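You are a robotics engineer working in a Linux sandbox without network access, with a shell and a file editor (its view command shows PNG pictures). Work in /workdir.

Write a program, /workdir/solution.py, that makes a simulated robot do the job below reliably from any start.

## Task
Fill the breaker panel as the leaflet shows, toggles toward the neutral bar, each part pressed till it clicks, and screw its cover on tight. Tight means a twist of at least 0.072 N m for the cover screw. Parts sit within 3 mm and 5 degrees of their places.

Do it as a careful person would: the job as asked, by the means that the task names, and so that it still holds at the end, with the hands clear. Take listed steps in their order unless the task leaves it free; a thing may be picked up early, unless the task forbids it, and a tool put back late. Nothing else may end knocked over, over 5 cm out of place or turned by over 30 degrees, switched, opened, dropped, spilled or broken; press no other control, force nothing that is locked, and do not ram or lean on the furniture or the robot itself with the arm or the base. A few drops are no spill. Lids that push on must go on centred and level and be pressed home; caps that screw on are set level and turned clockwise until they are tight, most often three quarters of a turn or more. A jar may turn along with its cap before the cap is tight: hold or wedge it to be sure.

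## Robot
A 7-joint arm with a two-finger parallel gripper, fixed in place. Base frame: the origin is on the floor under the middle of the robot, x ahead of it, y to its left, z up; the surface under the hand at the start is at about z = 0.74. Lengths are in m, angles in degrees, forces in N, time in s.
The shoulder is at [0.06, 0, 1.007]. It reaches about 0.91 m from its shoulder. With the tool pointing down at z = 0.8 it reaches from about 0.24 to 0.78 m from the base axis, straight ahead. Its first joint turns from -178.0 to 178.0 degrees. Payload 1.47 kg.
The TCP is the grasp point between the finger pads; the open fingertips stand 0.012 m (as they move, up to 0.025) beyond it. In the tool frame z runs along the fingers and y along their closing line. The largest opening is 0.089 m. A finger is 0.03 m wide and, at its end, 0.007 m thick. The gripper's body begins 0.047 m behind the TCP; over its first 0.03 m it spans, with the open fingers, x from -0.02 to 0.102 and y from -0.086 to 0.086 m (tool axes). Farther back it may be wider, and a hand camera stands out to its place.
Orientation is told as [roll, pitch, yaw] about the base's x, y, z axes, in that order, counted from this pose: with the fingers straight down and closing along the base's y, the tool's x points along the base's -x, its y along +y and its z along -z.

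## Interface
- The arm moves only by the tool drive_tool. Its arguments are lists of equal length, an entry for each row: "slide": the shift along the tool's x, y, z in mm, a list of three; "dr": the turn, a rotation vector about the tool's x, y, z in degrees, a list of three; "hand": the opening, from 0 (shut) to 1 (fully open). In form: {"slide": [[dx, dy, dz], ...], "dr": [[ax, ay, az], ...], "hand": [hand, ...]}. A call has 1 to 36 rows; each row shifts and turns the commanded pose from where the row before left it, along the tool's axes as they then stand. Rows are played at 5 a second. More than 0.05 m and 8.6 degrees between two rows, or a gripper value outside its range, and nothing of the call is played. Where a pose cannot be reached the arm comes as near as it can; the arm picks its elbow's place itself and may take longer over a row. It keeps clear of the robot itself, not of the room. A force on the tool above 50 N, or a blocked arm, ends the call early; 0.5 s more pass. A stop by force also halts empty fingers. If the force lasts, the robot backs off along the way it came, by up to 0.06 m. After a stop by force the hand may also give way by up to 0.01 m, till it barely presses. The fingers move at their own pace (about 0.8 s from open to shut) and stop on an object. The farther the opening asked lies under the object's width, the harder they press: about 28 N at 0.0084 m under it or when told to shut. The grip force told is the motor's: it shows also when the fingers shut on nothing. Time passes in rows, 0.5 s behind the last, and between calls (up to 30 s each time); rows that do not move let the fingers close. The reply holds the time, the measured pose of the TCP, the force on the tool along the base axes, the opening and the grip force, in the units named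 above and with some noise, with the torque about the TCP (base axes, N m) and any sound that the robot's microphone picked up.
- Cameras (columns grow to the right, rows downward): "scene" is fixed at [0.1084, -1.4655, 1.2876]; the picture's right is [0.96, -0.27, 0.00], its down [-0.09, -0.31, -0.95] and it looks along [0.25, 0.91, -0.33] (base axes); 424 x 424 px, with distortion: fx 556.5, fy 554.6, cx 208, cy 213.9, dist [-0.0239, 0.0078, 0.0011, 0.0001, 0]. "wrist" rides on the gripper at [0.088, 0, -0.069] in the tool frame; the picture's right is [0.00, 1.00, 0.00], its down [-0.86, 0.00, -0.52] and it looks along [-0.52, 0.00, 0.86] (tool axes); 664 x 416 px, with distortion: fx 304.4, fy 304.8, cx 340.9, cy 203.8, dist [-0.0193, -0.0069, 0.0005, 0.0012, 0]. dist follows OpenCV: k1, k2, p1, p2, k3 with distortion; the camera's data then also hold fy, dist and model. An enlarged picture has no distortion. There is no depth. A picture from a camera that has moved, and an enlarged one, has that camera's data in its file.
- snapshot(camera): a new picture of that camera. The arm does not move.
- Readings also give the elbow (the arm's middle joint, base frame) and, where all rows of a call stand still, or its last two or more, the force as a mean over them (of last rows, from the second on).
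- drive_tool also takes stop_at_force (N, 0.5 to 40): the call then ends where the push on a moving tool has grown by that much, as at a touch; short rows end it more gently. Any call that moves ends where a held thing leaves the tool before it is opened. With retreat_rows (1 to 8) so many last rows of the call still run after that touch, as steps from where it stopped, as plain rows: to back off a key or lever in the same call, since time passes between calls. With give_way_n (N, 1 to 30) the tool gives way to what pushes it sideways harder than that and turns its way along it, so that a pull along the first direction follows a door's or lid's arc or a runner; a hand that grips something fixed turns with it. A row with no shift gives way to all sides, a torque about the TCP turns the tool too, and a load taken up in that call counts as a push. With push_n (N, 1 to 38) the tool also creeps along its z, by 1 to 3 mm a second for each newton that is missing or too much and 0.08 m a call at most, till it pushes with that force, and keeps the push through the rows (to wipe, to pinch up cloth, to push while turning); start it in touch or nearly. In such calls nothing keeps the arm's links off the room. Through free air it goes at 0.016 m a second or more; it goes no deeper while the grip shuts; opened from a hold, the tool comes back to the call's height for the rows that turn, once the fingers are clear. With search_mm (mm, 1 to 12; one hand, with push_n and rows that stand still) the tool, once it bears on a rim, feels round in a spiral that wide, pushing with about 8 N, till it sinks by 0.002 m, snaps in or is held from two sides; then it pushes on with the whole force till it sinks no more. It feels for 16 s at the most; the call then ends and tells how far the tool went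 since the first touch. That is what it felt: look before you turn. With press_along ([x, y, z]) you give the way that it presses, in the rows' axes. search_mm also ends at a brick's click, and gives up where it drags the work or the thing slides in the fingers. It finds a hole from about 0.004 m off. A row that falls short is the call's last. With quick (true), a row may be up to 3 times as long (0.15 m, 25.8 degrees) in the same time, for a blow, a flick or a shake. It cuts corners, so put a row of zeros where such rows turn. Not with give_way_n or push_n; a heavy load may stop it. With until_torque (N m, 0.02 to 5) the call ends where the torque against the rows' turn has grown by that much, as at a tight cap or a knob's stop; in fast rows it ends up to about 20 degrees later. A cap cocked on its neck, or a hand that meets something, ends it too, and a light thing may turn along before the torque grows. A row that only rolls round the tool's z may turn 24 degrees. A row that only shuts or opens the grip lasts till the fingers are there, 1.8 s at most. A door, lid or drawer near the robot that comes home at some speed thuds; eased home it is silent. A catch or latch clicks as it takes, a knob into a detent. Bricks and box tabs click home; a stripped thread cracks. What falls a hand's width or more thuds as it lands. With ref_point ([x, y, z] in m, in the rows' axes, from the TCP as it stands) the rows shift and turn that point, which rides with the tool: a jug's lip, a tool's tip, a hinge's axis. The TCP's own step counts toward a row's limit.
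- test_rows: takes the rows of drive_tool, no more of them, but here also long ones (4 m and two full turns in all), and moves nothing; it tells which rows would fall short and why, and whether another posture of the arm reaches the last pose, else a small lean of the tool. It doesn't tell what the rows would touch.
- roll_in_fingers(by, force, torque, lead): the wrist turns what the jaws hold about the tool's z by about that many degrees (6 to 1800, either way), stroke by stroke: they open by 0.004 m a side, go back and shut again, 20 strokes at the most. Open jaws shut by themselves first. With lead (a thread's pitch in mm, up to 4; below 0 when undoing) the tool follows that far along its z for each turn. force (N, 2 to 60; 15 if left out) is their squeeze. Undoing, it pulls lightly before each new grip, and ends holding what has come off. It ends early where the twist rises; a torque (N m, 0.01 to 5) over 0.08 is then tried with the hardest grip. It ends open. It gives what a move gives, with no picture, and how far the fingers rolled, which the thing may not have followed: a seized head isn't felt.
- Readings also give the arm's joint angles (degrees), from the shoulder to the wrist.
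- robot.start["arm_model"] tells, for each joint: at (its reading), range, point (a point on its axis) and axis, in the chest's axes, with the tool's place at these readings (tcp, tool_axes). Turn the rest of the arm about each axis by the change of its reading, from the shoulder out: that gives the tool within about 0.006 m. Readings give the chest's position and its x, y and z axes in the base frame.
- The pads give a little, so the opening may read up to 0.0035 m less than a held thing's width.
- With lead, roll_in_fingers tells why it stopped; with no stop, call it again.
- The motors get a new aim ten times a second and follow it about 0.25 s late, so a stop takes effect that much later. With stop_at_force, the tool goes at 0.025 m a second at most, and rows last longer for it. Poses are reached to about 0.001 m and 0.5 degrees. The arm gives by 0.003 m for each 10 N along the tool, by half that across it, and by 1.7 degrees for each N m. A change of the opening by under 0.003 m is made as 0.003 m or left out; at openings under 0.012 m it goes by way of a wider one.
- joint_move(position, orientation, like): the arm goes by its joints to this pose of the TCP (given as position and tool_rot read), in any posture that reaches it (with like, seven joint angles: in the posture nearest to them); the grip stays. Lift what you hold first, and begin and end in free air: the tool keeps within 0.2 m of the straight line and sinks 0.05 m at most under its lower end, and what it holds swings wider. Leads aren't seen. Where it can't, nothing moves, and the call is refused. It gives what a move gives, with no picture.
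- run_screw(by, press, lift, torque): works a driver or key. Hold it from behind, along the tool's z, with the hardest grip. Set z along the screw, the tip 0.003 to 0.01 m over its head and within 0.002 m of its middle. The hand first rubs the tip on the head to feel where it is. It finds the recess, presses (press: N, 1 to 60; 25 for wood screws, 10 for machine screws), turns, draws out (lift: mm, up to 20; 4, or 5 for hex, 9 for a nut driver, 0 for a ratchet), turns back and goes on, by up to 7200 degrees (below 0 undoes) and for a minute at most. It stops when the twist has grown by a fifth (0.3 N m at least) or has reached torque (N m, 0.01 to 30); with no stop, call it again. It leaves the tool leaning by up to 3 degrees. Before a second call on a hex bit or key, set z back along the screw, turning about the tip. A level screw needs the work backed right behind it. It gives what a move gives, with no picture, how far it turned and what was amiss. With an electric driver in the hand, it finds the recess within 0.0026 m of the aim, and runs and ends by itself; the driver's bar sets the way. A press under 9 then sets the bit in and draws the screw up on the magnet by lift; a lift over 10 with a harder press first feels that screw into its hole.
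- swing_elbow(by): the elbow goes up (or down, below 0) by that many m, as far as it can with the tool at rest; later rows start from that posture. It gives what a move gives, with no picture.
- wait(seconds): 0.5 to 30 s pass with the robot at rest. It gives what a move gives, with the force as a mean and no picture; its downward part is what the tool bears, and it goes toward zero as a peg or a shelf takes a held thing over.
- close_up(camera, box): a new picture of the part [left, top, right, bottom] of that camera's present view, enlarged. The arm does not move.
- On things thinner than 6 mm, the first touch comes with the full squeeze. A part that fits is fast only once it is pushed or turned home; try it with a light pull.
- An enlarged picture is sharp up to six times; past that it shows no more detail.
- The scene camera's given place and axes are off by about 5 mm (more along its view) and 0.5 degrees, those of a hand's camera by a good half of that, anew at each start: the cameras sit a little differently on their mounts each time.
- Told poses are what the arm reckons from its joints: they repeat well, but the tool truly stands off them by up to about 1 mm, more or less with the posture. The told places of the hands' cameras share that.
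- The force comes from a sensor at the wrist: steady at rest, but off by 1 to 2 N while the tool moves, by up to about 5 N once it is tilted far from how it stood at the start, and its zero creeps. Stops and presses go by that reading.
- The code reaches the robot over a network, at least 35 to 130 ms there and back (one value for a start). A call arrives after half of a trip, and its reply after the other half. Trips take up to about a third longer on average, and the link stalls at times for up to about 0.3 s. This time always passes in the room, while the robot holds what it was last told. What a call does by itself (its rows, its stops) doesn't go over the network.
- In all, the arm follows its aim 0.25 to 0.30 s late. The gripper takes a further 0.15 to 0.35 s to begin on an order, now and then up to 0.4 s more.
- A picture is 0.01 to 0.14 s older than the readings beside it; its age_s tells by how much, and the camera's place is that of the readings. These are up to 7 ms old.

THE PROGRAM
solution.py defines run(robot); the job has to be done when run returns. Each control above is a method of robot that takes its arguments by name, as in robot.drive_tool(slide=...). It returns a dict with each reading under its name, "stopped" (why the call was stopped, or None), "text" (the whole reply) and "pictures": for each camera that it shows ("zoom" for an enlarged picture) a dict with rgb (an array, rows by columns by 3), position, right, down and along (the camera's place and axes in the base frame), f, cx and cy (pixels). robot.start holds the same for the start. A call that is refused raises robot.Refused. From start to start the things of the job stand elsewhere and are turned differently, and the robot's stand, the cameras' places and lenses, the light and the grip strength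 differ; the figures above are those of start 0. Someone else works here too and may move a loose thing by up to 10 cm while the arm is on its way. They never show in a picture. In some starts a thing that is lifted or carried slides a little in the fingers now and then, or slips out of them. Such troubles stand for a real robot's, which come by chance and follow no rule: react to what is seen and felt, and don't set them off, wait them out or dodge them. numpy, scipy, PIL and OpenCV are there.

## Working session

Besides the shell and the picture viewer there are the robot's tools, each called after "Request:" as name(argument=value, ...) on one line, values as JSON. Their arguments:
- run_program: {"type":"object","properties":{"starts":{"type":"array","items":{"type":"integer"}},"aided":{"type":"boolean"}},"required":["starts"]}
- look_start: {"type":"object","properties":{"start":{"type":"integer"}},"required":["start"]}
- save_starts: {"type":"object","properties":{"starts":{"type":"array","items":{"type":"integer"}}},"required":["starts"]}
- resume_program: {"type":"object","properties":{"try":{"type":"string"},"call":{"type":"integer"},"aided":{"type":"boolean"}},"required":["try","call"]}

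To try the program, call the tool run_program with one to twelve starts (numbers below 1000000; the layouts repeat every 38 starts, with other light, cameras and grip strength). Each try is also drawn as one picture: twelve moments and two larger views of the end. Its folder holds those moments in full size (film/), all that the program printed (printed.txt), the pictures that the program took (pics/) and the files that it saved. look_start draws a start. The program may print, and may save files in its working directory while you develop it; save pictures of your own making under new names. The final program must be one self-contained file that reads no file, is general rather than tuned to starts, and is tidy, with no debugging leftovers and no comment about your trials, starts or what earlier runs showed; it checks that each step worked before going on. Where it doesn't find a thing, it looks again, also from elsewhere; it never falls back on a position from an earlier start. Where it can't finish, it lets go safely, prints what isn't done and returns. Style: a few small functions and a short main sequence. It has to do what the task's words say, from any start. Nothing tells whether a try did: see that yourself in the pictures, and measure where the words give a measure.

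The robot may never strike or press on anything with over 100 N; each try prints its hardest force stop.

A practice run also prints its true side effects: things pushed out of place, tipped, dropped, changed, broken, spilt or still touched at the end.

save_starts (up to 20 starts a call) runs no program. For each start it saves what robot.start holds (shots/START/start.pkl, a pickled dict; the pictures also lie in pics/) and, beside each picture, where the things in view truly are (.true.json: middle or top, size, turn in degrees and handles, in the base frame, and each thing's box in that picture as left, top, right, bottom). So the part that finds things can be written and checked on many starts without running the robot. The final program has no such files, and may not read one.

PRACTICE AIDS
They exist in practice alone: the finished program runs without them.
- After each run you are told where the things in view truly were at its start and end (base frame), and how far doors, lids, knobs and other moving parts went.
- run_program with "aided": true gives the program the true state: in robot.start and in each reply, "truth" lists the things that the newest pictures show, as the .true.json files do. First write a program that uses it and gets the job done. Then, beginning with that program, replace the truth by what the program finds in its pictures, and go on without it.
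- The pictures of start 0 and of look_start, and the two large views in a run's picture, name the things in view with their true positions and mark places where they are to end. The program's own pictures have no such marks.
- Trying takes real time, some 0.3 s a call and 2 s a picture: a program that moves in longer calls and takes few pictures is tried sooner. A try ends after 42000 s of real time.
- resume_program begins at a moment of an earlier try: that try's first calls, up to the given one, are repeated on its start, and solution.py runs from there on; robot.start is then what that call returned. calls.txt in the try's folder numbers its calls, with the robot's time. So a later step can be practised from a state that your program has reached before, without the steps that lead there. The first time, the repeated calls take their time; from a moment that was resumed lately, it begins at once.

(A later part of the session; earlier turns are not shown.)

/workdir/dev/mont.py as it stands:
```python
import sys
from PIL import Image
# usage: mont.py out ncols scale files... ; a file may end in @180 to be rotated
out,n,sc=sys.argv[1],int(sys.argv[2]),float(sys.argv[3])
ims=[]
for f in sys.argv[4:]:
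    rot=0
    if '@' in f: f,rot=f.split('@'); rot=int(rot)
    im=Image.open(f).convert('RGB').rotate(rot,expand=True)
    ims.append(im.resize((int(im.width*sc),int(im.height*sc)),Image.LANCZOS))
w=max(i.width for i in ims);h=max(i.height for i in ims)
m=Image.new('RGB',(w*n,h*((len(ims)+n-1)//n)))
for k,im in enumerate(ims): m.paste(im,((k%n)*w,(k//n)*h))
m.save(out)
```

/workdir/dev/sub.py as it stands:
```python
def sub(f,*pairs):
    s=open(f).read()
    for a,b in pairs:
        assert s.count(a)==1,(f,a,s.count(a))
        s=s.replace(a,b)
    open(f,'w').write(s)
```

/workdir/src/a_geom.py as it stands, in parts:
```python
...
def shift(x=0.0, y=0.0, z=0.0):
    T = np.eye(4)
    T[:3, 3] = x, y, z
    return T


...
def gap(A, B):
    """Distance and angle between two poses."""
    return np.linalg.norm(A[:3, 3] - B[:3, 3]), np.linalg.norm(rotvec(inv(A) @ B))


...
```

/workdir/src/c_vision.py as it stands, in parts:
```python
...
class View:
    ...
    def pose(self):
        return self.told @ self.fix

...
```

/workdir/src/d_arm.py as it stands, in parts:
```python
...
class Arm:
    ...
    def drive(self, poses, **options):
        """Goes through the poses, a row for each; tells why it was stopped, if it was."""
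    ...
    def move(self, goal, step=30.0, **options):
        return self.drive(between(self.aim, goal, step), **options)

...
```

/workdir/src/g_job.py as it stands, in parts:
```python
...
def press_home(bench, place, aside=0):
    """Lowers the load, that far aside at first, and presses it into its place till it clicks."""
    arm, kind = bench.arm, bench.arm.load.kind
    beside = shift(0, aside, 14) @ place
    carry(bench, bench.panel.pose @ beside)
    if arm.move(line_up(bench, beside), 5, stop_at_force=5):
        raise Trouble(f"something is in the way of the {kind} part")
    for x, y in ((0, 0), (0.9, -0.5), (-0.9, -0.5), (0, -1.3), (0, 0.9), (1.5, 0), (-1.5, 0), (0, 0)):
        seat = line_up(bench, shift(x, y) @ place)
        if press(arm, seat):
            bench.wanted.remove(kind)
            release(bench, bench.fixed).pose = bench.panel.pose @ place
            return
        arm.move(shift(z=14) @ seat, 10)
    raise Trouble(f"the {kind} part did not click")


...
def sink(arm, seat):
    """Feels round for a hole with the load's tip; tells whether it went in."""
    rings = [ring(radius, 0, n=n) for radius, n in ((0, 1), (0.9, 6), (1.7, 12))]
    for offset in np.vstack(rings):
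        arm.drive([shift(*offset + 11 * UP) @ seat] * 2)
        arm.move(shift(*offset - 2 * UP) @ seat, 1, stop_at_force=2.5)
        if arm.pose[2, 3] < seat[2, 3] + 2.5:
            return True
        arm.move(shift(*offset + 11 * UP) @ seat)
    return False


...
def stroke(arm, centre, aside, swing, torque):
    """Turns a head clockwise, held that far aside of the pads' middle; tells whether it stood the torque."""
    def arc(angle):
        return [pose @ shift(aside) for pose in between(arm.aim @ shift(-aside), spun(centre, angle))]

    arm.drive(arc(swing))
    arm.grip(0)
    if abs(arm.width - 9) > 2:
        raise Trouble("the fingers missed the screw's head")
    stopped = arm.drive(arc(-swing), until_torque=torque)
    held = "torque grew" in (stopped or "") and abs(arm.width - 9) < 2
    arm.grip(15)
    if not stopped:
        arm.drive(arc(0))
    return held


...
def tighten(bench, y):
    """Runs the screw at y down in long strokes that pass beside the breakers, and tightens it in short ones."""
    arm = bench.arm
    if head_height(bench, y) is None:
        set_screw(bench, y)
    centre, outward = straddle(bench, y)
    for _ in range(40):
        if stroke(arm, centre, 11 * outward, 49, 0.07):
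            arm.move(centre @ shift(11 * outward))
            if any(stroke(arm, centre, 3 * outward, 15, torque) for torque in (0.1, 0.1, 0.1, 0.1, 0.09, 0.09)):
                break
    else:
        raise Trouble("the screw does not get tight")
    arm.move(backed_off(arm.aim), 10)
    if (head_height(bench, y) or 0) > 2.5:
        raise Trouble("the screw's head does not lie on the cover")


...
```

View /tmp/a.png

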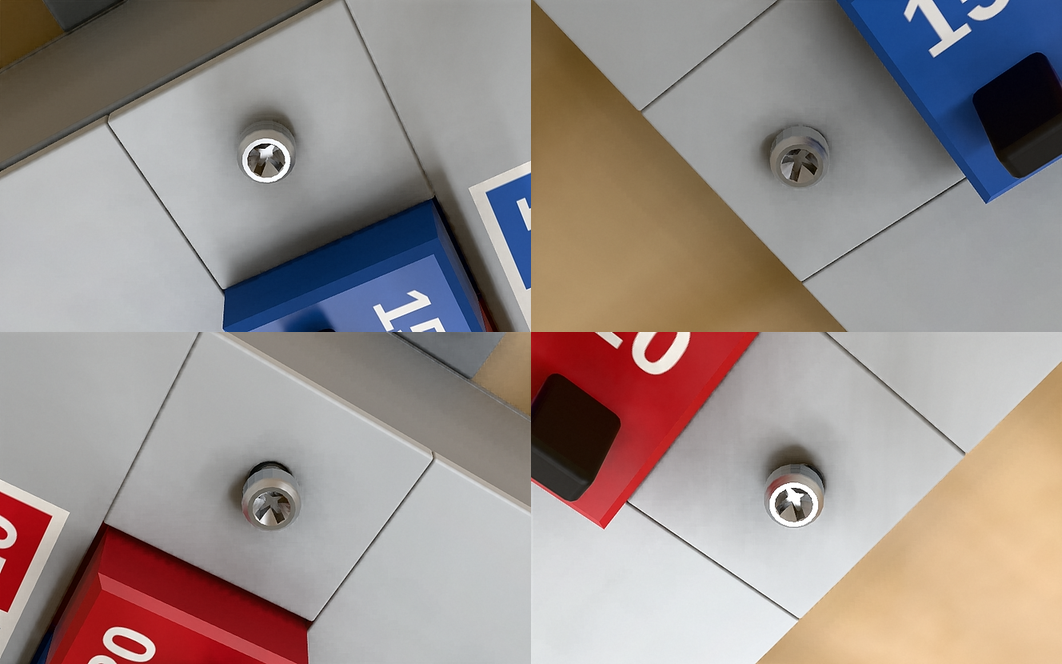

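```bash
cd /workdir; awk '/STEP set_screw/{c++} c>=1' runs/039_start55/log.txt | sed -E 's/stop_at_force/saf/; s/ M\[[^]]*\]//; s/ J\[[^]]*\]//' | grep -v -E "joint0|drive2  .*w8.[89] $|drive1  " | cut -c1-150 | head -90
```

```text
[492 965.5] STEP set_screw 109.0
[496 969.7] screw_near [-44.7, -317.89, 5.74] 0.17 0.8100000023841858
[496 969.7] locate screw [483.4, -399.8, 743.8] up [-1.0, 0.0, 0.2] 
[496 969.7] next_move screw [483.0, -400.0, 744.0] w 9 play 12.0 flaw 0.0 slant 0.0 cpu 0.02
  497 972.4 drive2  [459.7, -400.6, 835.9] [0.0, -2.0, -172.8] F[-0.61, -0.91, 0.19] w20.5 
[499 973.3] fit take screw q 0.98 [1.6, 0.9, 0.0, -0.0, -0.0, 0.1]
  500 977.1 drive15 {'saf': 5} [504.0, -394.1, 768.4] [0.1, 0.1, -164.4] F[-0.8, -1.0, 0.5] w20.5 
  501 979.0 drive7 {'saf': 2} [503.8, -394.0, 765.1] [0.1, 0.1, -164.4] F[-0.4, -0.8, 0.8] w20.5 ['stopped in row 7: the force on the tool changed by 
  504 987.6 drive27  [534.0, 48.6, 883.8] [0.8, 80.1, 90.9] F[-0.2, -0.7, 0.9] w8.9 
[504 987.6] glide True cpu 0.47
[505 987.6] fit check_load screw q 1.0 [-0.0, 0.0, -2.4, 0.0, 0.9, 0.0]
[505 987.6] fit line_up panel q 0.93 [0.3, -0.7, 0.0, 0.0, 0.0, -0.0]
  506 990.5 drive11 {'saf': 4} [534.1, 45.2, 833.1] [-0.1, 79.1, 90.0] F[-1.2, -1.1, 1.1] w8.9 
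[507 990.5] fit check_load screw q 0.98 [0.0, -0.0, -0.0, 0.0, -0.2, -0.0]
[507 990.5] fit line_up panel q 0.95 [-0.4, -0.0, 0.0, 0.0, 0.0, 0.0]
  509 994.2 drive13 {'saf': 2.5} [534.3, 45.4, 821.6] [-0.2, 79.1, 89.9] F[-0.2, -0.9, 0.4] w8.9 ['stopped in row 9: the force on the tool changed by 
  512 997.5 drive13 {'saf': 2.5} [534.4, 44.3, 826.0] [0.2, 79.6, 90.3] F[-1.0, -1.0, 1.2] w8.9 ['stopped in row 5: the force on the tool changed by a
  515 1000.7 drive14 {'saf': 2.5} [534.7, 46.1, 825.8] [0.0, 79.1, 90.1] F[-0.8, -1.0, 0.8] w8.9 ['stopped in row 4: the force on the tool changed by 
  518 1005.4 drive14 {'saf': 2.5} [534.8, 45.7, 819.7] [0.2, 79.5, 90.3] F[-0.4, -1.2, 1.9] w8.9 ['stopped in row 12: the force on the tool changed by
  521 1008.4 drive13 {'saf': 2.5} [532.7, 44.4, 826.3] [0.4, 79.3, 90.2] F[-0.9, -0.6, 1.3] w8.9 ['stopped in row 4: the force on the tool changed by 
  524 1011.8 drive14 {'saf': 2.5} [533.7, 44.6, 826.3] [0.5, 79.3, 90.2] F[-0.6, -0.8, 1.4] w8.9 ['stopped in row 5: the force on the tool changed by 
  527 1014.9 drive14 {'saf': 2.5} [534.6, 44.6, 826.6] [0.4, 79.3, 90.7] F[-1.1, -1.2, 1.3] w8.9 ['stopped in row 4: the force on the tool changed by 
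  530 1018.2 drive14 {'saf': 2.5} [536.2, 44.6, 826.2] [0.5, 79.3, 90.3] F[-0.9, -1.1, 1.6] w8.9 ['stopped in row 5: the force on the tool changed by 
  533 1021.5 drive14 {'saf': 2.5} [536.2, 45.4, 826.2] [0.5, 79.3, 90.3] F[-1.1, -1.1, 1.6] w8.9 ['stopped in row 5: the force on the tool changed by 
  536 1024.7 drive13 {'saf': 2.5} [535.1, 46.6, 826.2] [-2.3, 79.4, 88.1] F[0.0, -1.0, 1.3] w8.9 ['stopped in row 4: the force on the tool changed by 
  539 1027.7 drive13 {'saf': 2.5} [534.4, 46.6, 826.2] [0.4, 79.3, 90.2] F[-0.7, -1.3, 1.3] w8.9 ['stopped in row 4: the force on the tool changed by 
  542 1032.0 drive13 {'saf': 2.5} [534.7, 45.7, 820.0] [-0.2, 79.2, 89.7] F[2.2, -1.6, 1.2] w8.9 ['stopped in row 10: the force on the tool changed by
  545 1035.2 drive14 {'saf': 2.5} [532.1, 45.6, 826.4] [0.2, 79.2, 90.6] F[-0.6, -1.1, 1.3] w8.9 ['stopped in row 4: the force on the tool changed by 
  548 1038.5 drive13 {'saf': 2.5} [532.3, 45.3, 826.6] [0.2, 79.3, 90.1] F[-1.0, -1.4, 1.6] w8.9 ['stopped in row 4: the force on the tool changed by 
  551 1041.5 drive13 {'saf': 2.5} [533.1, 44.0, 826.5] [0.2, 79.3, 90.1] F[-0.7, -0.9, 1.7] w8.9 ['stopped in row 4: the force on the tool changed by 
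  554 1044.6 drive13 {'saf': 2.5} [532.9, 43.4, 826.4] [0.2, 79.3, 90.1] F[-0.8, -0.9, 1.2] w8.9 ['stopped in row 4: the force on the tool changed by 
  557 1047.8 drive13 {'saf': 2.5} [535.0, 43.5, 826.5] [0.2, 79.3, 90.1] F[-0.4, -0.7, 1.6] w8.9 ['stopped in row 5: the force on the tool changed by 
  560 1050.9 drive13 {'saf': 2.5} [535.3, 43.2, 826.5] [0.2, 79.3, 90.6] F[-0.8, -0.4, 1.6] w8.9 ['stopped in row 4: the force on the tool changed by 
  563 1054.2 drive14 {'saf': 2.5} [535.2, 43.8, 826.5] [0.2, 79.3, 90.1] F[-0.5, -0.7, 1.8] w8.9 ['stopped in row 5: the force on the tool changed by 
  565 1057.1 drive8  [535.4, 43.4, 902.9] [0.4, 79.3, 90.3] F[-0.6, -0.7, 0.9] w8.9 
   refused joint_move it found no way there; nothing moved
  569 1070.3 drive26 {'saf': 3} [503.3, -393.6, 764.8] [0.3, 0.0, -164.3] F[-0.5, -0.7, 1.2] w8.9 ['stopped in row 26: the force on the tool changed b
  570 1071.7 drive2  [503.2, -393.7, 765.1] [0.3, 0.0, -164.3] F[-0.6, -0.79, 1.14] w20.5 
  571 1073.2 drive5  [503.5, -394.1, 839.8] [0.3, 0.0, -164.3] F[-0.5, -0.7, 0.3] w20.5 
  572 1074.6 drive2  [503.5, -394.3, 839.8] [-0.2, 0.2, -164.3] F[-0.61, -0.65, 0.24] w0.0 
  585 1092.5 drive2  [535.2, -495.6, 1059.9] [9.3, 26.7, -176.4] F[-0.51, -0.51, 0.57] w88.3 
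[597 1111.6] screws_on [[35.0, 48.0, 59.0], [35.0, -78.0, 59.0], [35.0, -28.0, 59.0]]
[597 1111.6] survey [('screw', 569, -33), ('screw', 569, -159), ('screw', 569, -109), ('clutter', 516, -464), ('clutter', 589, -330), ('screw', 326, -
[603 1127.2] screw_near [9.3, 55.1, 72.26] 0.16 0.5799999833106995
[603 1127.2] locate screw [544.6, -32.5, 810.4] up [-1.0, 0.0, 0.2] stray
[603 1127.2] next_move screw [545.0, -33.0, 810.0] w 9 play 6 flaw 22.8 slant 12.07 -> 12.0 [490.0, 160.0, 744.0] cpu 3.61
  604 1141.5 drive2  [563.6, -6.2, 891.1] [0.0, -3.9, 101.2] F[-0.57, -0.62, 0.59] w15.7 
  607 1146.3 drive15 {'saf': 5} [549.0, -24.7, 838.7] [12.0, 0.7, 97.1] F[-0.3, -0.9, 0.6] w15.7 
  608 1148.5 drive7 {'saf': 2} [549.7, -24.8, 833.5] [12.0, 0.6, 97.1] F[-0.1, -0.7, 1.1] w15.1 ['stopped in row 7: the force on the tool changed by a
  609 1149.8 drive2  [549.7, -24.7, 833.4] [12.0, 0.7, 97.1] F[-0.22, -0.64, 0.72] w0.0 
[609 1149.8] take TROUBLE the fingers missed the screw part
  610 1151.2 drive2  [549.7, -24.7, 833.5] [12.0, 0.7, 97.1] F[-0.25, -0.58, 0.55] w11.9 
  611 1153.4 drive8  [564.7, -22.1, 907.0] [11.9, 0.7, 97.1] F[-0.2, -0.3, 0.4] w11.9 
  612 1154.9 drive2  [564.7, -22.3, 907.0] [11.9, 0.7, 97.1] F[-0.33, -0.36, 0.54] w0.0 
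   refused joint_move it found no way there; nothing moved
   refused joint_move it found no way there; nothing moved
   refused joint_move it found no way there; nothing moved
   refused joint_move it found no way there; nothing moved
  623 1168.8 drive6  [354.9, -110.8, 1076.5] [-0.1, 18.3, 179.9] F[0.1, -0.5, 0.4] w0.0 
[623 1168.8] glide True cpu 0.02
  630 1176.7 drive2  [562.7, -448.8, 1058.9] [8.3, 27.4, -176.9] F[-0.53, -0.67, 0.47] w88.8 
[642 1194.3] screws_on [[35.0, -78.0, 59.0], [35.0, -28.0, 59.0], [34.0, 47.0, 59.0]]
[642 1194.3] survey [('screw', 569, -159), ('screw', 569, -109), ('screw', 568, -34), ('clutter', 517, -464), ('clutter', 590, -330), ('screw', 332, -
[648 1209.9] screw_near [9.49, -71.57, 72.22] 0.13 0.5
[648 1209.9] locate screw [544.8, -159.2, 810.6] up [-1.0, 0.0, 0.1] stray
[648 1209.9] next_move screw [545.0, -159.0, 811.0] w 9 play 6 flaw 22.8 slant 12.55 -> 12.0 [410.0, -300.0, 744.0] cpu 0.53
  649 1220.3 drive2  [571.0, -132.2, 891.7] [0.0, -4.0, 87.7] F[-0.21, -0.62, 0.4] w15.1 
  652 1225.3 drive15 {'saf': 5} [549.5, -150.3, 838.8] [12.3, 2.5, 97.1] F[-0.7, -0.4, 0.8] w15.1 
  653 1227.3 drive7 {'saf': 2} [549.6, -150.7, 834.1] [12.2, 2.5, 97.1] F[-1.0, -0.7, 1.4] w15.1 ['stopped in row 7: the force on the tool changed by 
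  654 1228.7 drive2  [549.5, -150.7, 834.1] [12.2, 2.5, 97.1] F[-0.84, -0.63, 0.87] w0.0 
[654 1228.7] take TROUBLE the fingers missed the screw part
  655 1230.2 drive2  [549.5, -150.7, 834.0] [12.3, 2.5, 97.1] F[-0.85, -0.62, 0.7] w11.9 
  656 1232.4 drive8  [565.1, -145.0, 907.6] [12.2, 2.5, 97.1] F[-0.3, -1.0, 0.4] w11.9 
  657 1233.8 drive2  [565.2, -144.9, 907.6] [12.2, 2.5, 97.1] F[-0.39, -1.0, 0.45] w0.0 
  670 1251.9 drive2  [648.0, -419.9, 1075.9] [-0.1, 17.9, 160.0] F[-0.69, -0.66, 0.45] w88.8 
[682 1268.5] screws_on [[35.0, 48.0, 59.0], [35.0, -77.0, 59.0], [35.0, -27.0, 59.0]]
[682 1268.5] survey [('screw', 569, -33), ('screw', 569, -158), ('screw', 569, -108), ('clutter', 518, -464), ('clutter', 590, -331), ('screw', 334, -
[688 1284.3] screw_near [9.62, 55.32, 72.26] 0.16 0.6499999761581421
[688 1284.3] locate screw [544.1, -32.4, 810.4] up [-1.0, -0.0, 0.2] stray
[688 1284.3] next_move screw [544.0, -32.0, 810.0] w 9 play 6 flaw 22.8 slant 12.0 -> 12.0 [490.0, 160.0, 744.0] cpu 0.53
  689 1296.2 drive2  [563.7, -6.1, 891.7] [0.1, -3.9, 101.5] F[-0.29, -1.12, 0.02] w15.1 
  692 1301.1 drive15 {'saf': 5} [549.1, -24.8, 838.4] [12.0, 1.0, 91.1] F[-0.6, -0.6, 0.6] w15.1 
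  693 1303.0 drive7 {'saf': 2} [550.0, -25.1, 832.4] [11.9, 1.0, 91.1] F[0.0, -0.4, 1.4] w15.1 
  694 1304.6 drive2  [549.4, -24.8, 832.0] [11.9, 1.0, 91.1] F[-0.13, -0.64, 0.81] w0.0 
[694 1304.6] take TROUBLE the fingers missed the screw part
  695 1306.0 drive2  [549.7, -24.9, 832.6] [11.9, 0.9, 91.1] F[-1.04, -0.76, 2.57] w11.9 
  696 1308.2 drive8  [564.7, -23.5, 905.9] [11.9, 0.9, 91.1] F[-0.7, -1.2, 0.5] w11.9 
  697 1309.5 drive2  [564.7, -23.3, 905.0] [11.9, 0.9, 91.1] F[-0.69, -1.12, 0.9] w0.0 
  710 1327.3 drive2  [535.4, -495.6, 1060.2] [9.3, 26.5, -176.4] F[-0.33, -0.69, 0.5] w88.8 
[722 1344.8] screws_on [[36.0, -77.0, 59.0], [35.0, 53.0, 59.0], [35.0, -27.0, 59.0]]
```

```bash
cd /workdir; for s in 42 52 50; do echo == $s; awk '/STEP clear_box/{c++} /STEP fit_bar/{c=0} c>=1' runs/039_start$s/log.txt | sed -E 's/stop_at_force/saf/; s/ M\[[^]]*\]//; s/ J\[[^]]*\]//; s/: the force on the tool.*//' | grep -E "saf|screw_near|screws_on|next_move|TROUBLE|above" | grep -v "clear_box TROUBLE" | cut -c1-140 | head -42; done; grep calibrate runs/039_start{42,52,50}/log.txt
```

```text
== 42
[46 81.6] screws_on [[36.0, -107.0, 10.0]]
[53 93.2] screw_near [36.14, -106.59, 9.17] 0.19 0.6700000166893005
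  56 115.0 drive14 {'saf': 4} [520.9, -158.0, 781.8] [0.1, 0.0, 0.1] F[-0.7, -0.5, -0.4] w50.0 
  57 117.4 drive10 {'saf': 3} [521.1, -158.0, 776.0] [0.1, 0.0, 0.1] F[-0.5, -0.5, 0.6] w50.0 ['stopped in row 9
  59 120.8 drive10 {'saf': 15} [520.7, -127.9, 775.4] [0.0, 0.0, 0.1] F[-0.2, -1.9, 2.2] w50.0 
[60 123.0] next_move TROUBLE the screw part could not be gripped where it lay
[88 184.5] screws_on [[37.0, -106.0, 10.0]]
[95 195.9] screw_near [36.97, -105.64, 9.14] 0.18 0.7900000214576721
  98 214.6 drive14 {'saf': 4} [521.3, -156.4, 781.8] [0.0, 0.1, 0.1] F[-0.7, -0.5, -0.4] w49.7 
  99 217.0 drive10 {'saf': 3} [521.7, -156.6, 775.9] [-0.1, 0.1, 0.1] F[-0.7, -0.4, 0.0] w50.0 ['stopped in row 9
  101 219.6 drive6 {'saf': 15} [521.4, -139.0, 775.4] [-0.1, 0.0, 0.2] F[-0.4, -1.4, 1.6] w50.0 
[102 221.8] next_move TROUBLE the screw part could not be gripped where it lay
[134 281.1] screws_on [[38.0, -101.0, 10.0]]
[142 295.0] screw_near [37.94, -101.23, 8.7] 0.12 0.8600000143051147
  145 311.1 drive14 {'saf': 4} [522.2, -181.4, 782.8] [0.2, 0.0, -0.1] F[-0.4, -0.7, 0.0] w0.0 
  146 313.5 drive10 {'saf': 3} [522.6, -181.4, 777.5] [0.2, 0.0, -0.1] F[-0.3, -0.5, 0.6] w0.0 ['stopped in row 9
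  148 316.9 drive10 {'saf': 15} [522.2, -151.2, 776.9] [0.1, 0.0, -0.1] F[-0.7, -2.2, 2.2] w0.0 
[149 319.1] next_move TROUBLE the screw part could not be gripped where it lay
[179 376.0] screws_on [[39.0, -94.0, 10.0]]
[187 390.3] screw_near [39.29, -93.92, 9.46] 0.19 0.8899999856948853
  190 406.3 drive14 {'saf': 4} [524.0, -173.8, 783.0] [0.2, 0.1, 0.0] F[-0.3, -0.5, 0.2] w0.0 
  191 408.8 drive10 {'saf': 3} [524.2, -173.7, 777.2] [0.2, 0.1, 0.0] F[-0.6, -0.1, 0.3] w0.0 ['stopped in row 10
  193 411.4 drive6 {'saf': 15} [530.5, -158.0, 776.8] [0.1, 0.1, 0.0] F[-1.5, -1.6, 2.8] w0.0 
[194 413.6] next_move TROUBLE the screw part could not be gripped where it lay
[220 469.1] screws_on [[43.0, -89.0, 10.0]]
[227 482.1] screw_near [42.81, -88.43, 9.06] 0.18 0.9100000262260437
[227 482.1] next_move screw [534.0, -171.0, 747.0] w 9 play 6 flaw 41.05 slant 14.76 -> 15.0 [450.0, 160.0, 744.0] cpu 0.85
  231 492.3 drive15 {'saf': 5} [527.6, -169.1, 778.5] [1.4, 14.8, 2.3] F[-1.5, 0.2, -0.2] w14.3 
  232 494.1 drive7 {'saf': 2} [528.2, -169.1, 775.6] [1.5, 14.8, 2.3] F[-1.5, 0.6, 0.3] w14.3 ['stopped in row 6
[233 495.5] take TROUBLE the fingers missed the screw part
[265 554.5] screws_on [[43.0, -90.0, 10.0]]
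[272 567.7] screw_near [43.7, -90.48, 9.18] 0.19 0.8999999761581421
[272 567.7] next_move screw [535.0, -171.0, 748.0] w 9 play 6 flaw 44.8 slant 15.7 -> 15.0 [450.0, 160.0, 744.0] cpu 1.48
  276 578.8 drive15 {'saf': 5} [523.7, -169.8, 779.9] [-0.9, 15.7, -4.0] F[-1.2, 0.4, -0.4] w14.7 
  277 580.5 drive7 {'saf': 2} [524.0, -169.4, 776.8] [-0.9, 15.6, -3.9] F[-0.7, 0.6, 0.3] w14.7 ['stopped in row 6
[278 581.7] take TROUBLE the fingers missed the screw part
[310 647.9] screws_on [[44.0, -93.0, 10.0]]
[317 661.3] screw_near [44.7, -91.78, 8.65] 0.15 0.800000011920929
[317 661.3] next_move screw [536.0, -173.0, 747.0] w 9 play 6 flaw 51.05 slant 13.73 -> 15.0 [450.0, 160.0, 744.0] cpu 2.07
  321 677.2 drive15 {'saf': 5} [524.0, -172.8, 779.0] [-0.5, 13.6, 16.0] F[-1.3, -0.1, 0.2] w15.0 
  322 678.5 drive7 {'saf': 2} [524.6, -172.7, 777.7] [-0.5, 13.6, 16.0] F[-1.3, 0.3, -0.1] w15.0 ['stopped in row 4
[323 680.0] take TROUBLE the fingers missed the screw part
== 52
[46 84.4] screws_on [[17.0, -51.0, 10.0]]
[52 94.2] screw_near [18.56, -49.79, 11.85] 0.2 0.8700000047683716
[52 94.2] next_move screw [497.0, -183.0, 750.0] w 9 play 6 flaw 20.8 slant 1.78 -> 0.0 [530.0, 60.0, 744.0] cpu 2.82
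  56 107.5 drive15 {'saf': 5} [501.7, -180.0, 780.7] [-0.1, 1.6, -153.3] F[-0.1, 0.3, 0.4] w14.7 
  57 109.1 drive7 {'saf': 2} [502.4, -180.1, 777.9] [-0.1, 1.6, -153.3] F[0.0, 0.5, 0.2] w14.7 ['stopped in row 5
[58 110.5] take TROUBLE the fingers missed the screw part
[90 175.7] screws_on [[61.0, -18.0, 10.0]]
[98 188.4] screw_near [61.69, -16.95, 9.38] 0.18 0.9300000071525574
  102 210.4 drive14 {'saf': 4} [574.5, -146.6, 782.6] [0.0, -0.2, -90.1] F[-0.1, 0.1, 0.2] w50.0 
  103 213.1 drive10 {'saf': 3} [575.7, -146.7, 775.7] [0.0, -0.1, -90.1] F[0.2, 0.6, 1.0] w50.0 ['stopped in row 10
  105 215.8 drive6 {'saf': 15} [561.8, -134.0, 774.0] [0.0, -0.2, -90.1] F[0.1, 0.0, -0.2] w50.0 
[106 218.7] next_move TROUBLE the screw part could not be gripped where it lay
[134 279.3] screws_on [[55.0, -13.0, 10.0]]
[142 291.1] screw_near [56.61, -12.1, 9.25] 0.19 0.9200000166893005
  146 311.0 drive14 {'saf': 4} [568.6, -149.2, 781.2] [-0.1, 0.2, -105.2] F[0.1, 0.1, 0.3] w49.5 
  147 313.6 drive10 {'saf': 3} [569.6, -148.8, 775.7] [-0.1, 0.2, -105.2] F[-0.1, 0.3, 0.8] w49.5 ['stopped in row 10
  149 316.3 drive6 {'saf': 15} [561.6, -132.3, 774.3] [-0.1, 0.2, -105.2] F[-0.1, 0.2, 0.1] w49.5 
[150 318.5] next_move TROUBLE the screw part could not be gripped where it lay
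[182 378.3] screws_on [[54.0, -8.0, 10.0]]
[188 391.4] screw_near [55.79, -7.4, 9.01] 0.17 0.9399999976158142
  191 412.4 drive14 {'saf': 4} [568.0, -144.2, 781.4] [-0.3, 0.0, -105.0] F[-0.3, 0.8, -0.2] w50.0 
  192 414.9 drive10 {'saf': 3} [568.6, -144.0, 775.4] [-0.3, 0.0, -105.0] F[-0.2, 0.4, 0.9] w50.0 ['stopped in row 10
  194 417.6 drive6 {'saf': 15} [560.7, -127.4, 773.5] [-0.3, 0.0, -105.0] F[-0.4, 0.5, 0.2] w50.0 
[195 419.8] next_move TROUBLE the screw part could not be gripped where it lay
[227 482.3] screws_on [[51.0, -0.0, 10.0]]
[233 495.1] screw_near [52.98, -0.27, 9.48] 0.12 0.8799999952316284
  236 515.4 drive14 {'saf': 4} [566.0, -129.9, 782.2] [0.0, 0.0, -89.9] F[-0.4, 0.5, 0.6] w50.0 
  237 517.9 drive10 {'saf': 3} [567.1, -129.7, 775.6] [0.0, 0.0, -89.9] F[0.1, 0.6, 0.9] w50.0 ['stopped in row 10
  239 520.6 drive6 {'saf': 15} [573.2, -113.3, 774.0] [0.0, -0.1, -89.9] F[-0.4, 0.5, 0.3] w50.0 
[240 522.8] next_move TROUBLE the screw part could not be gripped where it lay
[268 582.6] screws_on [[49.0, 3.0, 10.0]]
[274 595.2] screw_near [50.36, 3.82, 11.82] 0.37 0.8100000023841858
[274 595.2] next_move screw [530.0, -130.0, 749.0] w 9 play 6 flaw 47.05 slant 6.3 -> 15.0 [490.0, 80.0, 744.0] cpu 2.3
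  278 611.5 drive15 {'saf': 5} [524.8, -129.9, 780.8] [4.6, 4.3, 10.0] F[0.0, 0.3, -0.1] w14.7 
  279 613.2 drive8 {'saf': 2} [525.6, -130.1, 778.0] [4.6, 4.3, 10.0] F[-0.2, 0.2, 0.2] w14.7 ['stopped in row 6
[280 614.7] take TROUBLE the fingers missed the screw part
[312 683.1] screws_on [[49.0, 3.0, 10.0]]
[318 696.3] screw_near [51.68, 4.98, 13.38] 0.23 0.8299999833106995
[318 696.3] next_move screw [530.0, -128.0, 752.0] w 9 play 12 flaw 37.05 slant 3.3 -> 0.0 [530.0, 60.0, 744.0] cpu 1.31
  322 712.0 drive15 {'saf': 5} [527.7, -126.9, 780.2] [-1.5, 2.7, -173.7] F[-0.1, 0.3, 0.1] w21.3 
  323 713.5 drive7 {'saf': 2} [527.7, -126.7, 778.8] [-1.5, 2.7, -173.7] F[-0.3, 0.8, 0.6] w21.3 ['stopped in row 4
[324 715.1] take TROUBLE the fingers missed the screw part
== 50
[42 69.5] screws_on [[-99.0, -43.0, 10.0]]
[48 80.0] screw_near [-97.26, -42.12, 9.73] 0.22 0.949999988079071
  51 98.3 drive14 {'saf': 4} [466.6, 364.6, 783.0] [0.0, -0.1, 135.2] F[-0.2, 0.2, -0.2] w0.0 
  52 99.8 drive10 {'saf': 3} [466.8, 364.5, 781.3] [0.0, -0.1, 135.2] F[-0.4, -0.1, 0.5] w0.0 ['stopped in row 5
  54 103.4 drive11 {'saf': 15} [488.0, 342.7, 780.0] [-0.1, -0.1, 134.8] F[-0.1, 0.0, 0.0] w0.0 
[55 105.6] next_move TROUBLE the screw part could not be gripped where it lay
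[81 155.0] screws_on [[-99.0, -43.0, 10.0], [-19.0, 26.0, 10.0]]
[89 167.4] screw_near [-97.21, -42.06, 9.62] 0.2 0.9599999785423279
  92 180.7 drive14 {'saf': 4} [442.0, 349.7, 781.5] [-0.2, 0.1, 120.1] F[0.0, 0.2, -0.3] w49.7 
  93 182.2 drive10 {'saf': 3} [441.7, 349.8, 779.8] [-0.2, 0.1, 120.1] F[-0.4, -0.5, 0.1] w49.7 ['stopped in row 5
  95 185.8 drive11 {'saf': 15} [463.1, 328.6, 778.4] [-0.2, 0.1, 120.1] F[-0.3, 0.2, -0.3] w49.7 
[96 188.0] next_move TROUBLE the screw part could not be gripped where it lay
[122 231.4] screws_on [[-99.0, -43.0, 10.0]]
[130 244.3] screw_near [-97.4, -42.1, 9.8] 0.21 0.9300000071525574
  133 257.9 drive14 {'saf': 4} [466.5, 364.6, 783.6] [0.0, -0.1, 134.8] F[-0.3, 0.0, -0.3] w0.0 
  134 259.6 drive10 {'saf': 3} [466.8, 364.0, 781.4] [0.0, -0.1, 134.9] F[-0.2, 0.0, -0.5] w0.0 ['stopped in row 5
  136 263.2 drive11 {'saf': 15} [487.9, 342.9, 780.1] [0.0, -0.1, 134.8] F[-0.4, 0.1, -0.4] w0.0 
[137 265.4] next_move TROUBLE the screw part could not be gripped where it lay
[163 316.6] screws_on [[-99.0, -43.0, 10.0]]
[171 328.9] screw_near [-97.31, -41.87, 9.56] 0.2 0.949999988079071
  174 346.3 drive14 {'saf': 4} [441.0, 350.1, 781.5] [0.0, 0.0, -45.0] F[-0.3, -0.3, -0.6] w49.7 
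  175 348.6 drive10 {'saf': 3} [440.5, 349.8, 776.0] [0.1, 0.0, -44.9] F[-0.8, -0.6, 0.2] w49.7 ['stopped in row 9
  177 351.2 drive6 {'saf': 15} [440.6, 332.1, 774.4] [0.0, 0.0, -45.0] F[-0.3, -0.2, -0.6] w49.7 
[178 353.4] next_move TROUBLE the screw part could not be gripped where it lay
[206 402.1] screws_on [[-101.0, -50.0, 10.0]]
[214 414.4] screw_near [-100.81, -49.23, 9.95] 0.23 0.9399999976158142
  217 427.5 drive14 {'saf': 4} [448.7, 336.0, 781.6] [-0.1, 0.1, 134.8] F[-0.2, 0.1, -0.7] w49.7 
  218 430.1 drive10 {'saf': 3} [449.4, 336.1, 775.8] [-0.2, 0.1, 134.8] F[0.3, -0.4, 0.7] w49.7 ['stopped in row 10
  220 432.6 drive6 {'saf': 15} [465.1, 328.8, 773.2] [0.0, 0.1, 134.8] F[-0.5, -0.1, -0.7] w49.7 
[221 434.8] next_move TROUBLE the screw part could not be gripped where it lay
[249 481.9] screws_on [[-102.0, -62.0, 10.0]]
[255 491.9] screw_near [-101.77, -60.97, 9.72] 0.2 0.9200000166893005
  258 504.8 drive14 {'saf': 4} [456.6, 327.3, 781.4] [0.0, -0.1, 134.9] F[-0.4, -0.3, -0.7] w50.0 
  259 507.3 drive10 {'saf': 3} [456.7, 327.9, 775.8] [0.0, -0.1, 134.9] F[-0.7, -0.2, -0.2] w50.0 ['stopped in row 9
  261 510.7 drive10 {'saf': 15} [487.3, 326.6, 774.1] [0.0, -0.1, 134.9] F[-0.3, -0.3, -0.7] w50.0 
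[262 512.9] next_move TROUBLE the screw part could not be gripped where it lay
[290 564.9] screws_on [[-99.0, -70.0, 10.0]]
[296 575.5] screw_near [-98.84, -68.95, 9.47] 0.21 0.9399999976158142
  299 591.5 drive14 {'saf': 4} [484.5, 344.3, 783.6] [-0.2, 0.1, -135.4] F[0.0, -0.1, -0.5] w0.0 
  300 594.0 drive10 {'saf': 3} [484.3, 344.6, 777.5] [-0.2, 0.1, -135.4] F[-0.1, -0.2, 0.0] w0.0 ['stopped in row 10
  302 596.6 drive6 {'saf': 15} [502.2, 344.0, 777.1] [-0.3, 0.1, -135.4] F[-0.9, 0.5, 1.9] w0.0 
[303 598.9] next_move TROUBLE the screw part could not be gripped where it lay
runs/039_start42/log.txt:[14 23.0] calibrate 0.18 [484.5, -79.9, 739.7, 0.0, 0.0, 0.0]
runs/039_start52/log.txt:[14 22.7] calibrate 0.18 [484.6, -129.8, 739.9, 0.0, 0.0, 0.0]
runs/039_start50/log.txt:[14 17.4] calibrate 0.19 [505.7, 462.6, 739.3, 0.0, 0.0, 44.9]
```

```bash
cd /workdir
python3 - <<'E'
import sys; sys.path.insert(0,'dev')
from sub import sub
sub('src/g_job.py',
('''    """Turns a head clockwise, held that far aside of the pads' middle; tells whether it stood the torque."""''',
 '''    """Turns a head clockwise, held that far aside of the pads' middle; tells whether it soon stood the torque."""'''),
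('''    stopped = arm.drive(arc(-swing), until_torque=torque)
    held = "torque grew" in (stopped or "") and abs(arm.width - 9) < 2
''','''    first, stopped = arm.pose, arm.drive(arc(-swing), until_torque=torque)
    held = "torque grew" in (stopped or "") and abs(arm.width - 9) < 2 and gap(first, arm.pose)[1] < 33
'''),
('''    for _ in range(40):
        if stroke(arm, centre, 11 * outward, 49, 0.07):
''','''    for _ in range(45):
        if all(stroke(arm, centre, 11 * outward, 49, 0.07) for _ in range(2)):
'''),
('''        if arm.pose[2, 3] < seat[2, 3] + 2.5:
            return True
''','''        if seat[2, 3] + 1.5 < arm.pose[2, 3] < seat[2, 3] + 5:
            arm.move(shift(z=-3) @ arm.pose, 1, stop_at_force=4)
        if arm.pose[2, 3] < seat[2, 3] + 3.5:
            return True
'''))
E
F() { sed -E 's/stop_at_force/saf/; s/ M\[[^]]*\]//; s/ J\[[^]]*\]//; s/: the force on the tool.*//' | cut -c1-150; }
awk '/STEP fit_bar/{c++} c>=1' runs/039_start49/log.txt | F | grep -v -E "joint0|refused|test_rows|survey" | head -32; echo; awk '/STEP fit_breaker white/{c++} c>=1' runs/039_start54/log.txt | F | grep -E "^\[|left the" | grep -v -E "glide|survey" | head -24
```

```text
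[59 231.3] STEP fit_bar
[61 234.1] fit rolled_by_studs bar q 0.14 [-0.8, -0.2, 0.0, 0.0, 0.0, 0.1]
[61 234.1] fit rolled_by_studs bar q 0.88 [-0.0, 0.0, 0.0, 0.0, 0.0, 0.0]
[61 234.1] fit rolled_by_studs bar q 0.57 [1.7, -2.2, 0.0, -0.0, 0.0, 0.0]
[61 234.1] fit rolled_by_studs bar q 0.52 [-1.2, -0.6, 0.0, -0.0, -0.0, 0.1]
[61 234.1] locate bar [631.1, 230.7, 746.0] up [-1.0, 0.0, 0.0] 
[61 234.1] next_move bar [631.0, 231.0, 746.0] w 16 play 12.0 flaw 8.0 slant 30.0 -> 60.0 [690.0, 240.0, 790.0] cpu 1.28
  62 238.9 drive2  [631.7, 170.5, 907.2] [0.1, 18.0, -90.3] F[0.52, -0.36, 0.09] w28.0 
[64 240.9] fit take bar q 0.93 [-0.4, -0.3, 0.0, -0.0, 0.0, 0.1]
  65 246.1 drive15 {'saf': 5} [620.5, 219.3, 771.8] [0.0, 30.2, -139.2] F[0.0, -0.8, -0.3] w28.0 
  66 247.8 drive2  [620.3, 219.2, 771.6] [0.0, 30.2, -139.2] F[0.38, -0.5, 0.06] w16.0 
  68 253.7 drive25  [668.5, 254.0, 845.3] [-0.4, -60.0, -29.7] F[-0.2, -0.6, -0.8] w16.0 
[68 253.7] glide True cpu 0.08
[69 253.7] fit check_load bar q 0.93 [0.9, -0.3, -0.1, -0.0, -1.2, 0.0]
  70 256.6 drive6 {'saf': 5} [669.2, 254.6, 816.2] [0.1, -58.7, -30.2] F[0.5, -1.0, -1.1] w16.0 
  71 260.1 drive14 {'saf': 2.5} [669.5, 254.2, 806.2] [0.1, -58.8, -30.2] F[0.2, -0.7, 0.2] w16.0 ['stopped in row 14
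  72 261.6 drive2  [669.5, 254.2, 806.2] [0.1, -58.8, -30.2] F[0.01, -0.83, -0.24] w28.0 
  73 263.5 drive6  [613.2, 286.0, 844.4] [0.1, -58.8, -30.1] F[-0.1, -0.8, -0.1] w28.0 
[73 263.5] next_move bar [690.0, 240.0, 790.0] w 12 play 12.0 flaw 12.0 slant 45.0 -> 45.0 [630.0, 260.0, 750.0] cpu 0.13
  74 264.9 drive2  [613.6, 286.0, 844.6] [0.1, -58.8, -30.2] F[0.0, -1.01, -0.09] w24.1 
[77 269.9] fit take bar q 0.88 [-0.4, -0.5, 0.0, 0.0, -0.0, 1.1]
  78 275.1 drive15 {'saf': 5} [678.8, 220.1, 814.2] [0.0, -44.9, 60.7] F[0.3, -0.1, -0.2] w24.1 
  79 276.8 drive2  [678.9, 220.1, 814.1] [0.0, -44.9, 61.2] F[0.32, -0.11, -0.06] w12.0 
  81 283.6 drive29  [609.3, 247.8, 811.4] [0.0, 45.2, -149.9] F[0.1, -0.7, -0.5] w12.0 
[81 283.6] glide True cpu 0.17
[82 283.6] fit check_load bar q 0.88 [0.1, -0.1, 0.5, -0.0, -1.0, 0.0]
  83 286.7 drive7 {'saf': 5} [608.6, 247.2, 782.1] [-0.2, 45.9, -150.2] F[-0.2, -1.2, -0.9] w12.0 
  84 289.7 drive13 {'saf': 2.5} [608.9, 247.3, 773.4] [-0.2, 45.9, -150.2] F[0.3, -1.0, 0.2] w12.0 ['stopped in row 12
  85 291.2 drive2  [608.9, 247.2, 773.3] [-0.2, 45.9, -150.2] F[0.16, -0.76, 0.05] w24.1 
  86 293.1 drive6  [561.7, 221.0, 825.7] [-0.2, 45.9, -150.2] F[-0.3, -0.7, -0.1] w24.1 
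[86 293.1] next_move bar [630.0, 260.0, 750.0] w 12 play 12.0 flaw 0.0 slant 0.0 cpu 0.03
  87 294.3 drive2  [562.1, 221.0, 825.5] [-0.2, 45.9, -150.2] F[-0.21, -0.73, -0.29] w24.1 

[222 455.7] STEP fit_breaker white 0.0
[224 457.4] locate white [576.9, 396.3, 752.2] up [0.0, -1.0, 0.0] 
[224 457.4] next_move white [577.0, 396.0, 752.0] w 72 play 12.0 flaw 0.0 slant 0.0 -> 0.0 [570.0, 220.0, 752.0] cpu 3.28
[227 465.9] fit take white q 1.0 [0.7, 0.8, 0.0, -0.0, 0.0, -0.0]
[232 480.7] fit check_load white q 0.8 [1.2, -0.0, -0.9, -0.0, 1.5, -0.0]
[236 491.2] next_move white [570.0, 220.0, 752.0] w 72 play 12.0 flaw 3.5 slant 30.0 -> 60.0 [570.0, 220.0, 770.0] cpu 0.11
[239 496.5] fit take white q 0.88 [0.7, 1.4, 0.0, -0.0, 0.0, 0.1]
  243 511.1 drive36  [575.1, 223.8, 805.2] [0.2, 42.3, -160.7] F[0.0, 0.3, 0.4] w27.7 ['stopped in row 30: the held thing left the tool; the command']
[243 511.1] put TROUBLE the white part has slipped out
[260 543.4] locate white [637.5, 224.1, 752.2] up [0.0, -1.0, 0.0] 
[260 543.4] next_move white [637.0, 224.0, 752.0] w 60 play 12.0 flaw 20.0 slant 0.0 -> 0.0 [630.0, 180.0, 752.0] cpu 0.5
[263 550.9] fit take white q 0.91 [-0.1, 0.3, 0.0, 0.0, 0.0, 0.0]
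[268 564.5] fit check_load white q 0.93 [-1.0, 0.4, 0.0, 0.0, -0.2, -0.0]
[272 575.4] next_move white [630.0, 180.0, 752.0] w 72 play 12.0 flaw 3.5 slant 30.0 -> 60.0 [630.0, 180.0, 770.0] cpu 0.13
[275 579.2] fit take white q 0.89 [1.5, -0.1, 0.0, -0.0, 0.0, -0.1]
[281 598.4] fit check_load white q 0.82 [0.3, 0.1, -0.7, 0.0, -0.1, 0.0]
[283 610.0] put TROUBLE the white part has slipped out
[311 659.6] fallen white None cpu 22.93
[315 691.7] locate white [681.0, 221.4, 770.5] up [0.0, 0.0, 1.0] 
[315 691.7] next_move white [681.0, 221.0, 770.0] w 38 play 12.0 flaw 0.0 slant 0.0 cpu 0.03
[318 697.4] fit take white q 0.37 [3.1, 0.8, 0.0, 0.0, 0.0, -0.3]
[318 697.4] take TROUBLE the white part is not where it was
[333 727.5] locate white [681.0, 221.0, 770.5] up [0.0, 0.0, 1.0] 
[333 727.5] next_move white [681.0, 221.0, 770.0] w 38 play 12.0 flaw 0.0 slant 0.0 cpu 0.02
```

```bash
cd /workdir; cat > dev/F <<'E'
#!/bin/sh
sed -E 's/stop_at_force/saf/; s/until_torque/ut/; s/ M\[[^]]*\]//; s/ J\[[^]]*\]//; s/: the force on the tool.*//' | cut -c1-${1:-150}
E
chmod +x dev/F
awk '/^\[86 /{c++} c>=1' runs/039_start49/log.txt | dev/F | grep -v -E "joint0|refused|test_rows|survey|drive2 |rolled_by" | head -20;  grep -E "^\[4[0-9] |^\[5[0-9] " runs/039_start49/log.txt | cut -c1-220; grep -E "^  (27[6-9]|28[0-3]) " runs/039_start54/log.txt | dev/F; cat dev/show.py | head -30; python3 dev/mont.py /tmp/a.png 2 0.75 runs/039_start54/v0315.png runs/039_start54/v0318.png $(ls runs/039_start49/v009[0-9].png runs/039_start49/v010[0-2].png 2>/dev/null | head -2)
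```

```text
[86 293.1] next_move bar [630.0, 260.0, 750.0] w 12 play 12.0 flaw 0.0 slant 0.0 cpu 0.03
[89 297.3] fit take bar q 0.88 [0.4, -0.8, 0.0, 0.0, 0.0, -0.2]
  90 302.5 drive15 {'saf': 5} [630.4, 259.4, 772.3] [0.2, 0.1, -150.1] F[0.5, -0.5, -0.1] w24.1 
  93 310.2 drive24  [613.4, 19.2, 842.8] [-0.1, 0.0, -90.1] F[-0.1, -0.8, -0.7] w12.0 
[93 310.2] glide True cpu 0.18
[94 310.2] fit check_load bar q 0.93 [-0.5, -0.0, 0.0, -0.0, -0.2, 0.0]
[94 310.2] fit line_up panel q 1.0 [-0.1, 0.0, 0.0, 0.0, 0.0, 0.0]
  95 313.6 drive8 {'saf': 5} [613.0, 19.4, 817.1] [-0.1, 0.0, -90.1] F[0.0, -0.5, 0.6] w12.0 ['stopped in row 8
[95 313.6] press_home TROUBLE something is in the way of the bar part
  96 315.8 drive8  [613.2, 19.3, 892.4] [-0.1, 0.1, -90.1] F[0.5, -0.7, -0.5] w12.0 
  98 324.6 drive26 {'saf': 3} [631.1, 258.9, 772.7] [0.1, 0.2, -150.2] F[0.0, -0.7, 0.7] w12.0 ['stopped in row 26
  100 328.0 drive5  [630.5, 258.9, 847.0] [0.1, 0.1, -150.2] F[0.3, -0.8, -0.5] w24.1 
[126 404.7] fallen red None cpu 29.82
[128 436.4] fallen red [713.0, -159.0, 813.0] [-0.4, -0.1, -0.9] 0.8899999856948853 cpu 20.76
[130 460.3] locate bar [631.9, 258.9, 749.5] up [0.0, 0.0, 1.0] 
[130 460.3] next_move bar [632.0, 259.0, 750.0] w 12 play 12.0 flaw 0.0 slant 0.0 cpu 0.03
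[133 466.1] fit take bar q 0.89 [-0.6, -0.1, 0.0, 0.0, 0.0, -0.1]
  134 471.2 drive15 {'saf': 5} [631.1, 259.0, 772.9] [-0.1, 0.1, -150.3] F[-0.1, -0.7, -0.1] w23.5 
  137 478.9 drive24  [613.0, 19.6, 842.8] [0.0, 0.0, -90.1] F[0.1, -0.1, -0.6] w12.0 
[137 478.9] glide True cpu 0.28
[44 134.2] fallen white None cpu 24.73
[46 166.9] fallen red None cpu 28.19
[46 166.9] fallen red None cpu 29.18
[46 166.9] survey [('cover', 459, 432), ('blue', 433, -271), ('red', 570, -487), ('green', 448, -498), ('blue', 367, 128), ('bar', 632, 230), ('white', 361, -118), ('clutter', 437, 16), ('clutter', 812, -75), ('clutter',
[46 166.9] STEP clear_box
[59 231.3] screws_on []
[59 231.3] STEP fit_bar
  276 584.4 drive16 {'saf': 5} [634.1, 175.3, 765.1] [-0.1, -30.1, -59.9] F[0.0, -0.1, 0.2] w83.9 
  277 586.5 drive2  [634.0, 175.4, 765.3] [-0.1, -30.0, -59.9] F[0.08, -0.04, 0.17] w72.2 
  279 596.1 drive36  [634.2, 176.0, 1065.4] [-0.1, 33.3, -144.1] F[0.2, -0.1, 0.0] w72.2 
  280 598.4 drive7  [617.2, 179.9, 1064.9] [0.3, 60.1, -179.7] F[0.0, -0.1, 0.0] w72.2 
  282 607.1 drive36 {'saf': 5} [617.6, 179.6, 887.7] [0.2, 60.1, -179.7] F[-0.4, 0.0, -0.3] w72.2 
  283 610.0 drive23 {'saf': 5} [617.9, 180.1, 836.9] [0.1, 60.1, -179.8] F[-0.3, -0.3, 0.0] w25.4 ['heard: thud', 'stopped in row 11: the held thing l
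# show.py run who [ncol scale]: overlays the last fit of each view
exec(open('/workdir/dev/lib.py').read())
V=views_of(sys.argv[1],sys.argv[2]); n=int(sys.argv[3]) if len(sys.argv)>3 else 3; sc=float(sys.argv[4]) if len(sys.argv)>4 else 1
if len(sys.argv)>5: V=[v for v in V if str(v.d['n']) in sys.argv[5].split(',')]
sheet([label(draw(v,thaw([(f[0],f[2],None) for f in v.d['fits']])),v.tag+' '+v.d['who']+''.join(f' {f[3]:.2f}' for f in v.d['fits'])) for v in V[:24]],n,s=sc)
```

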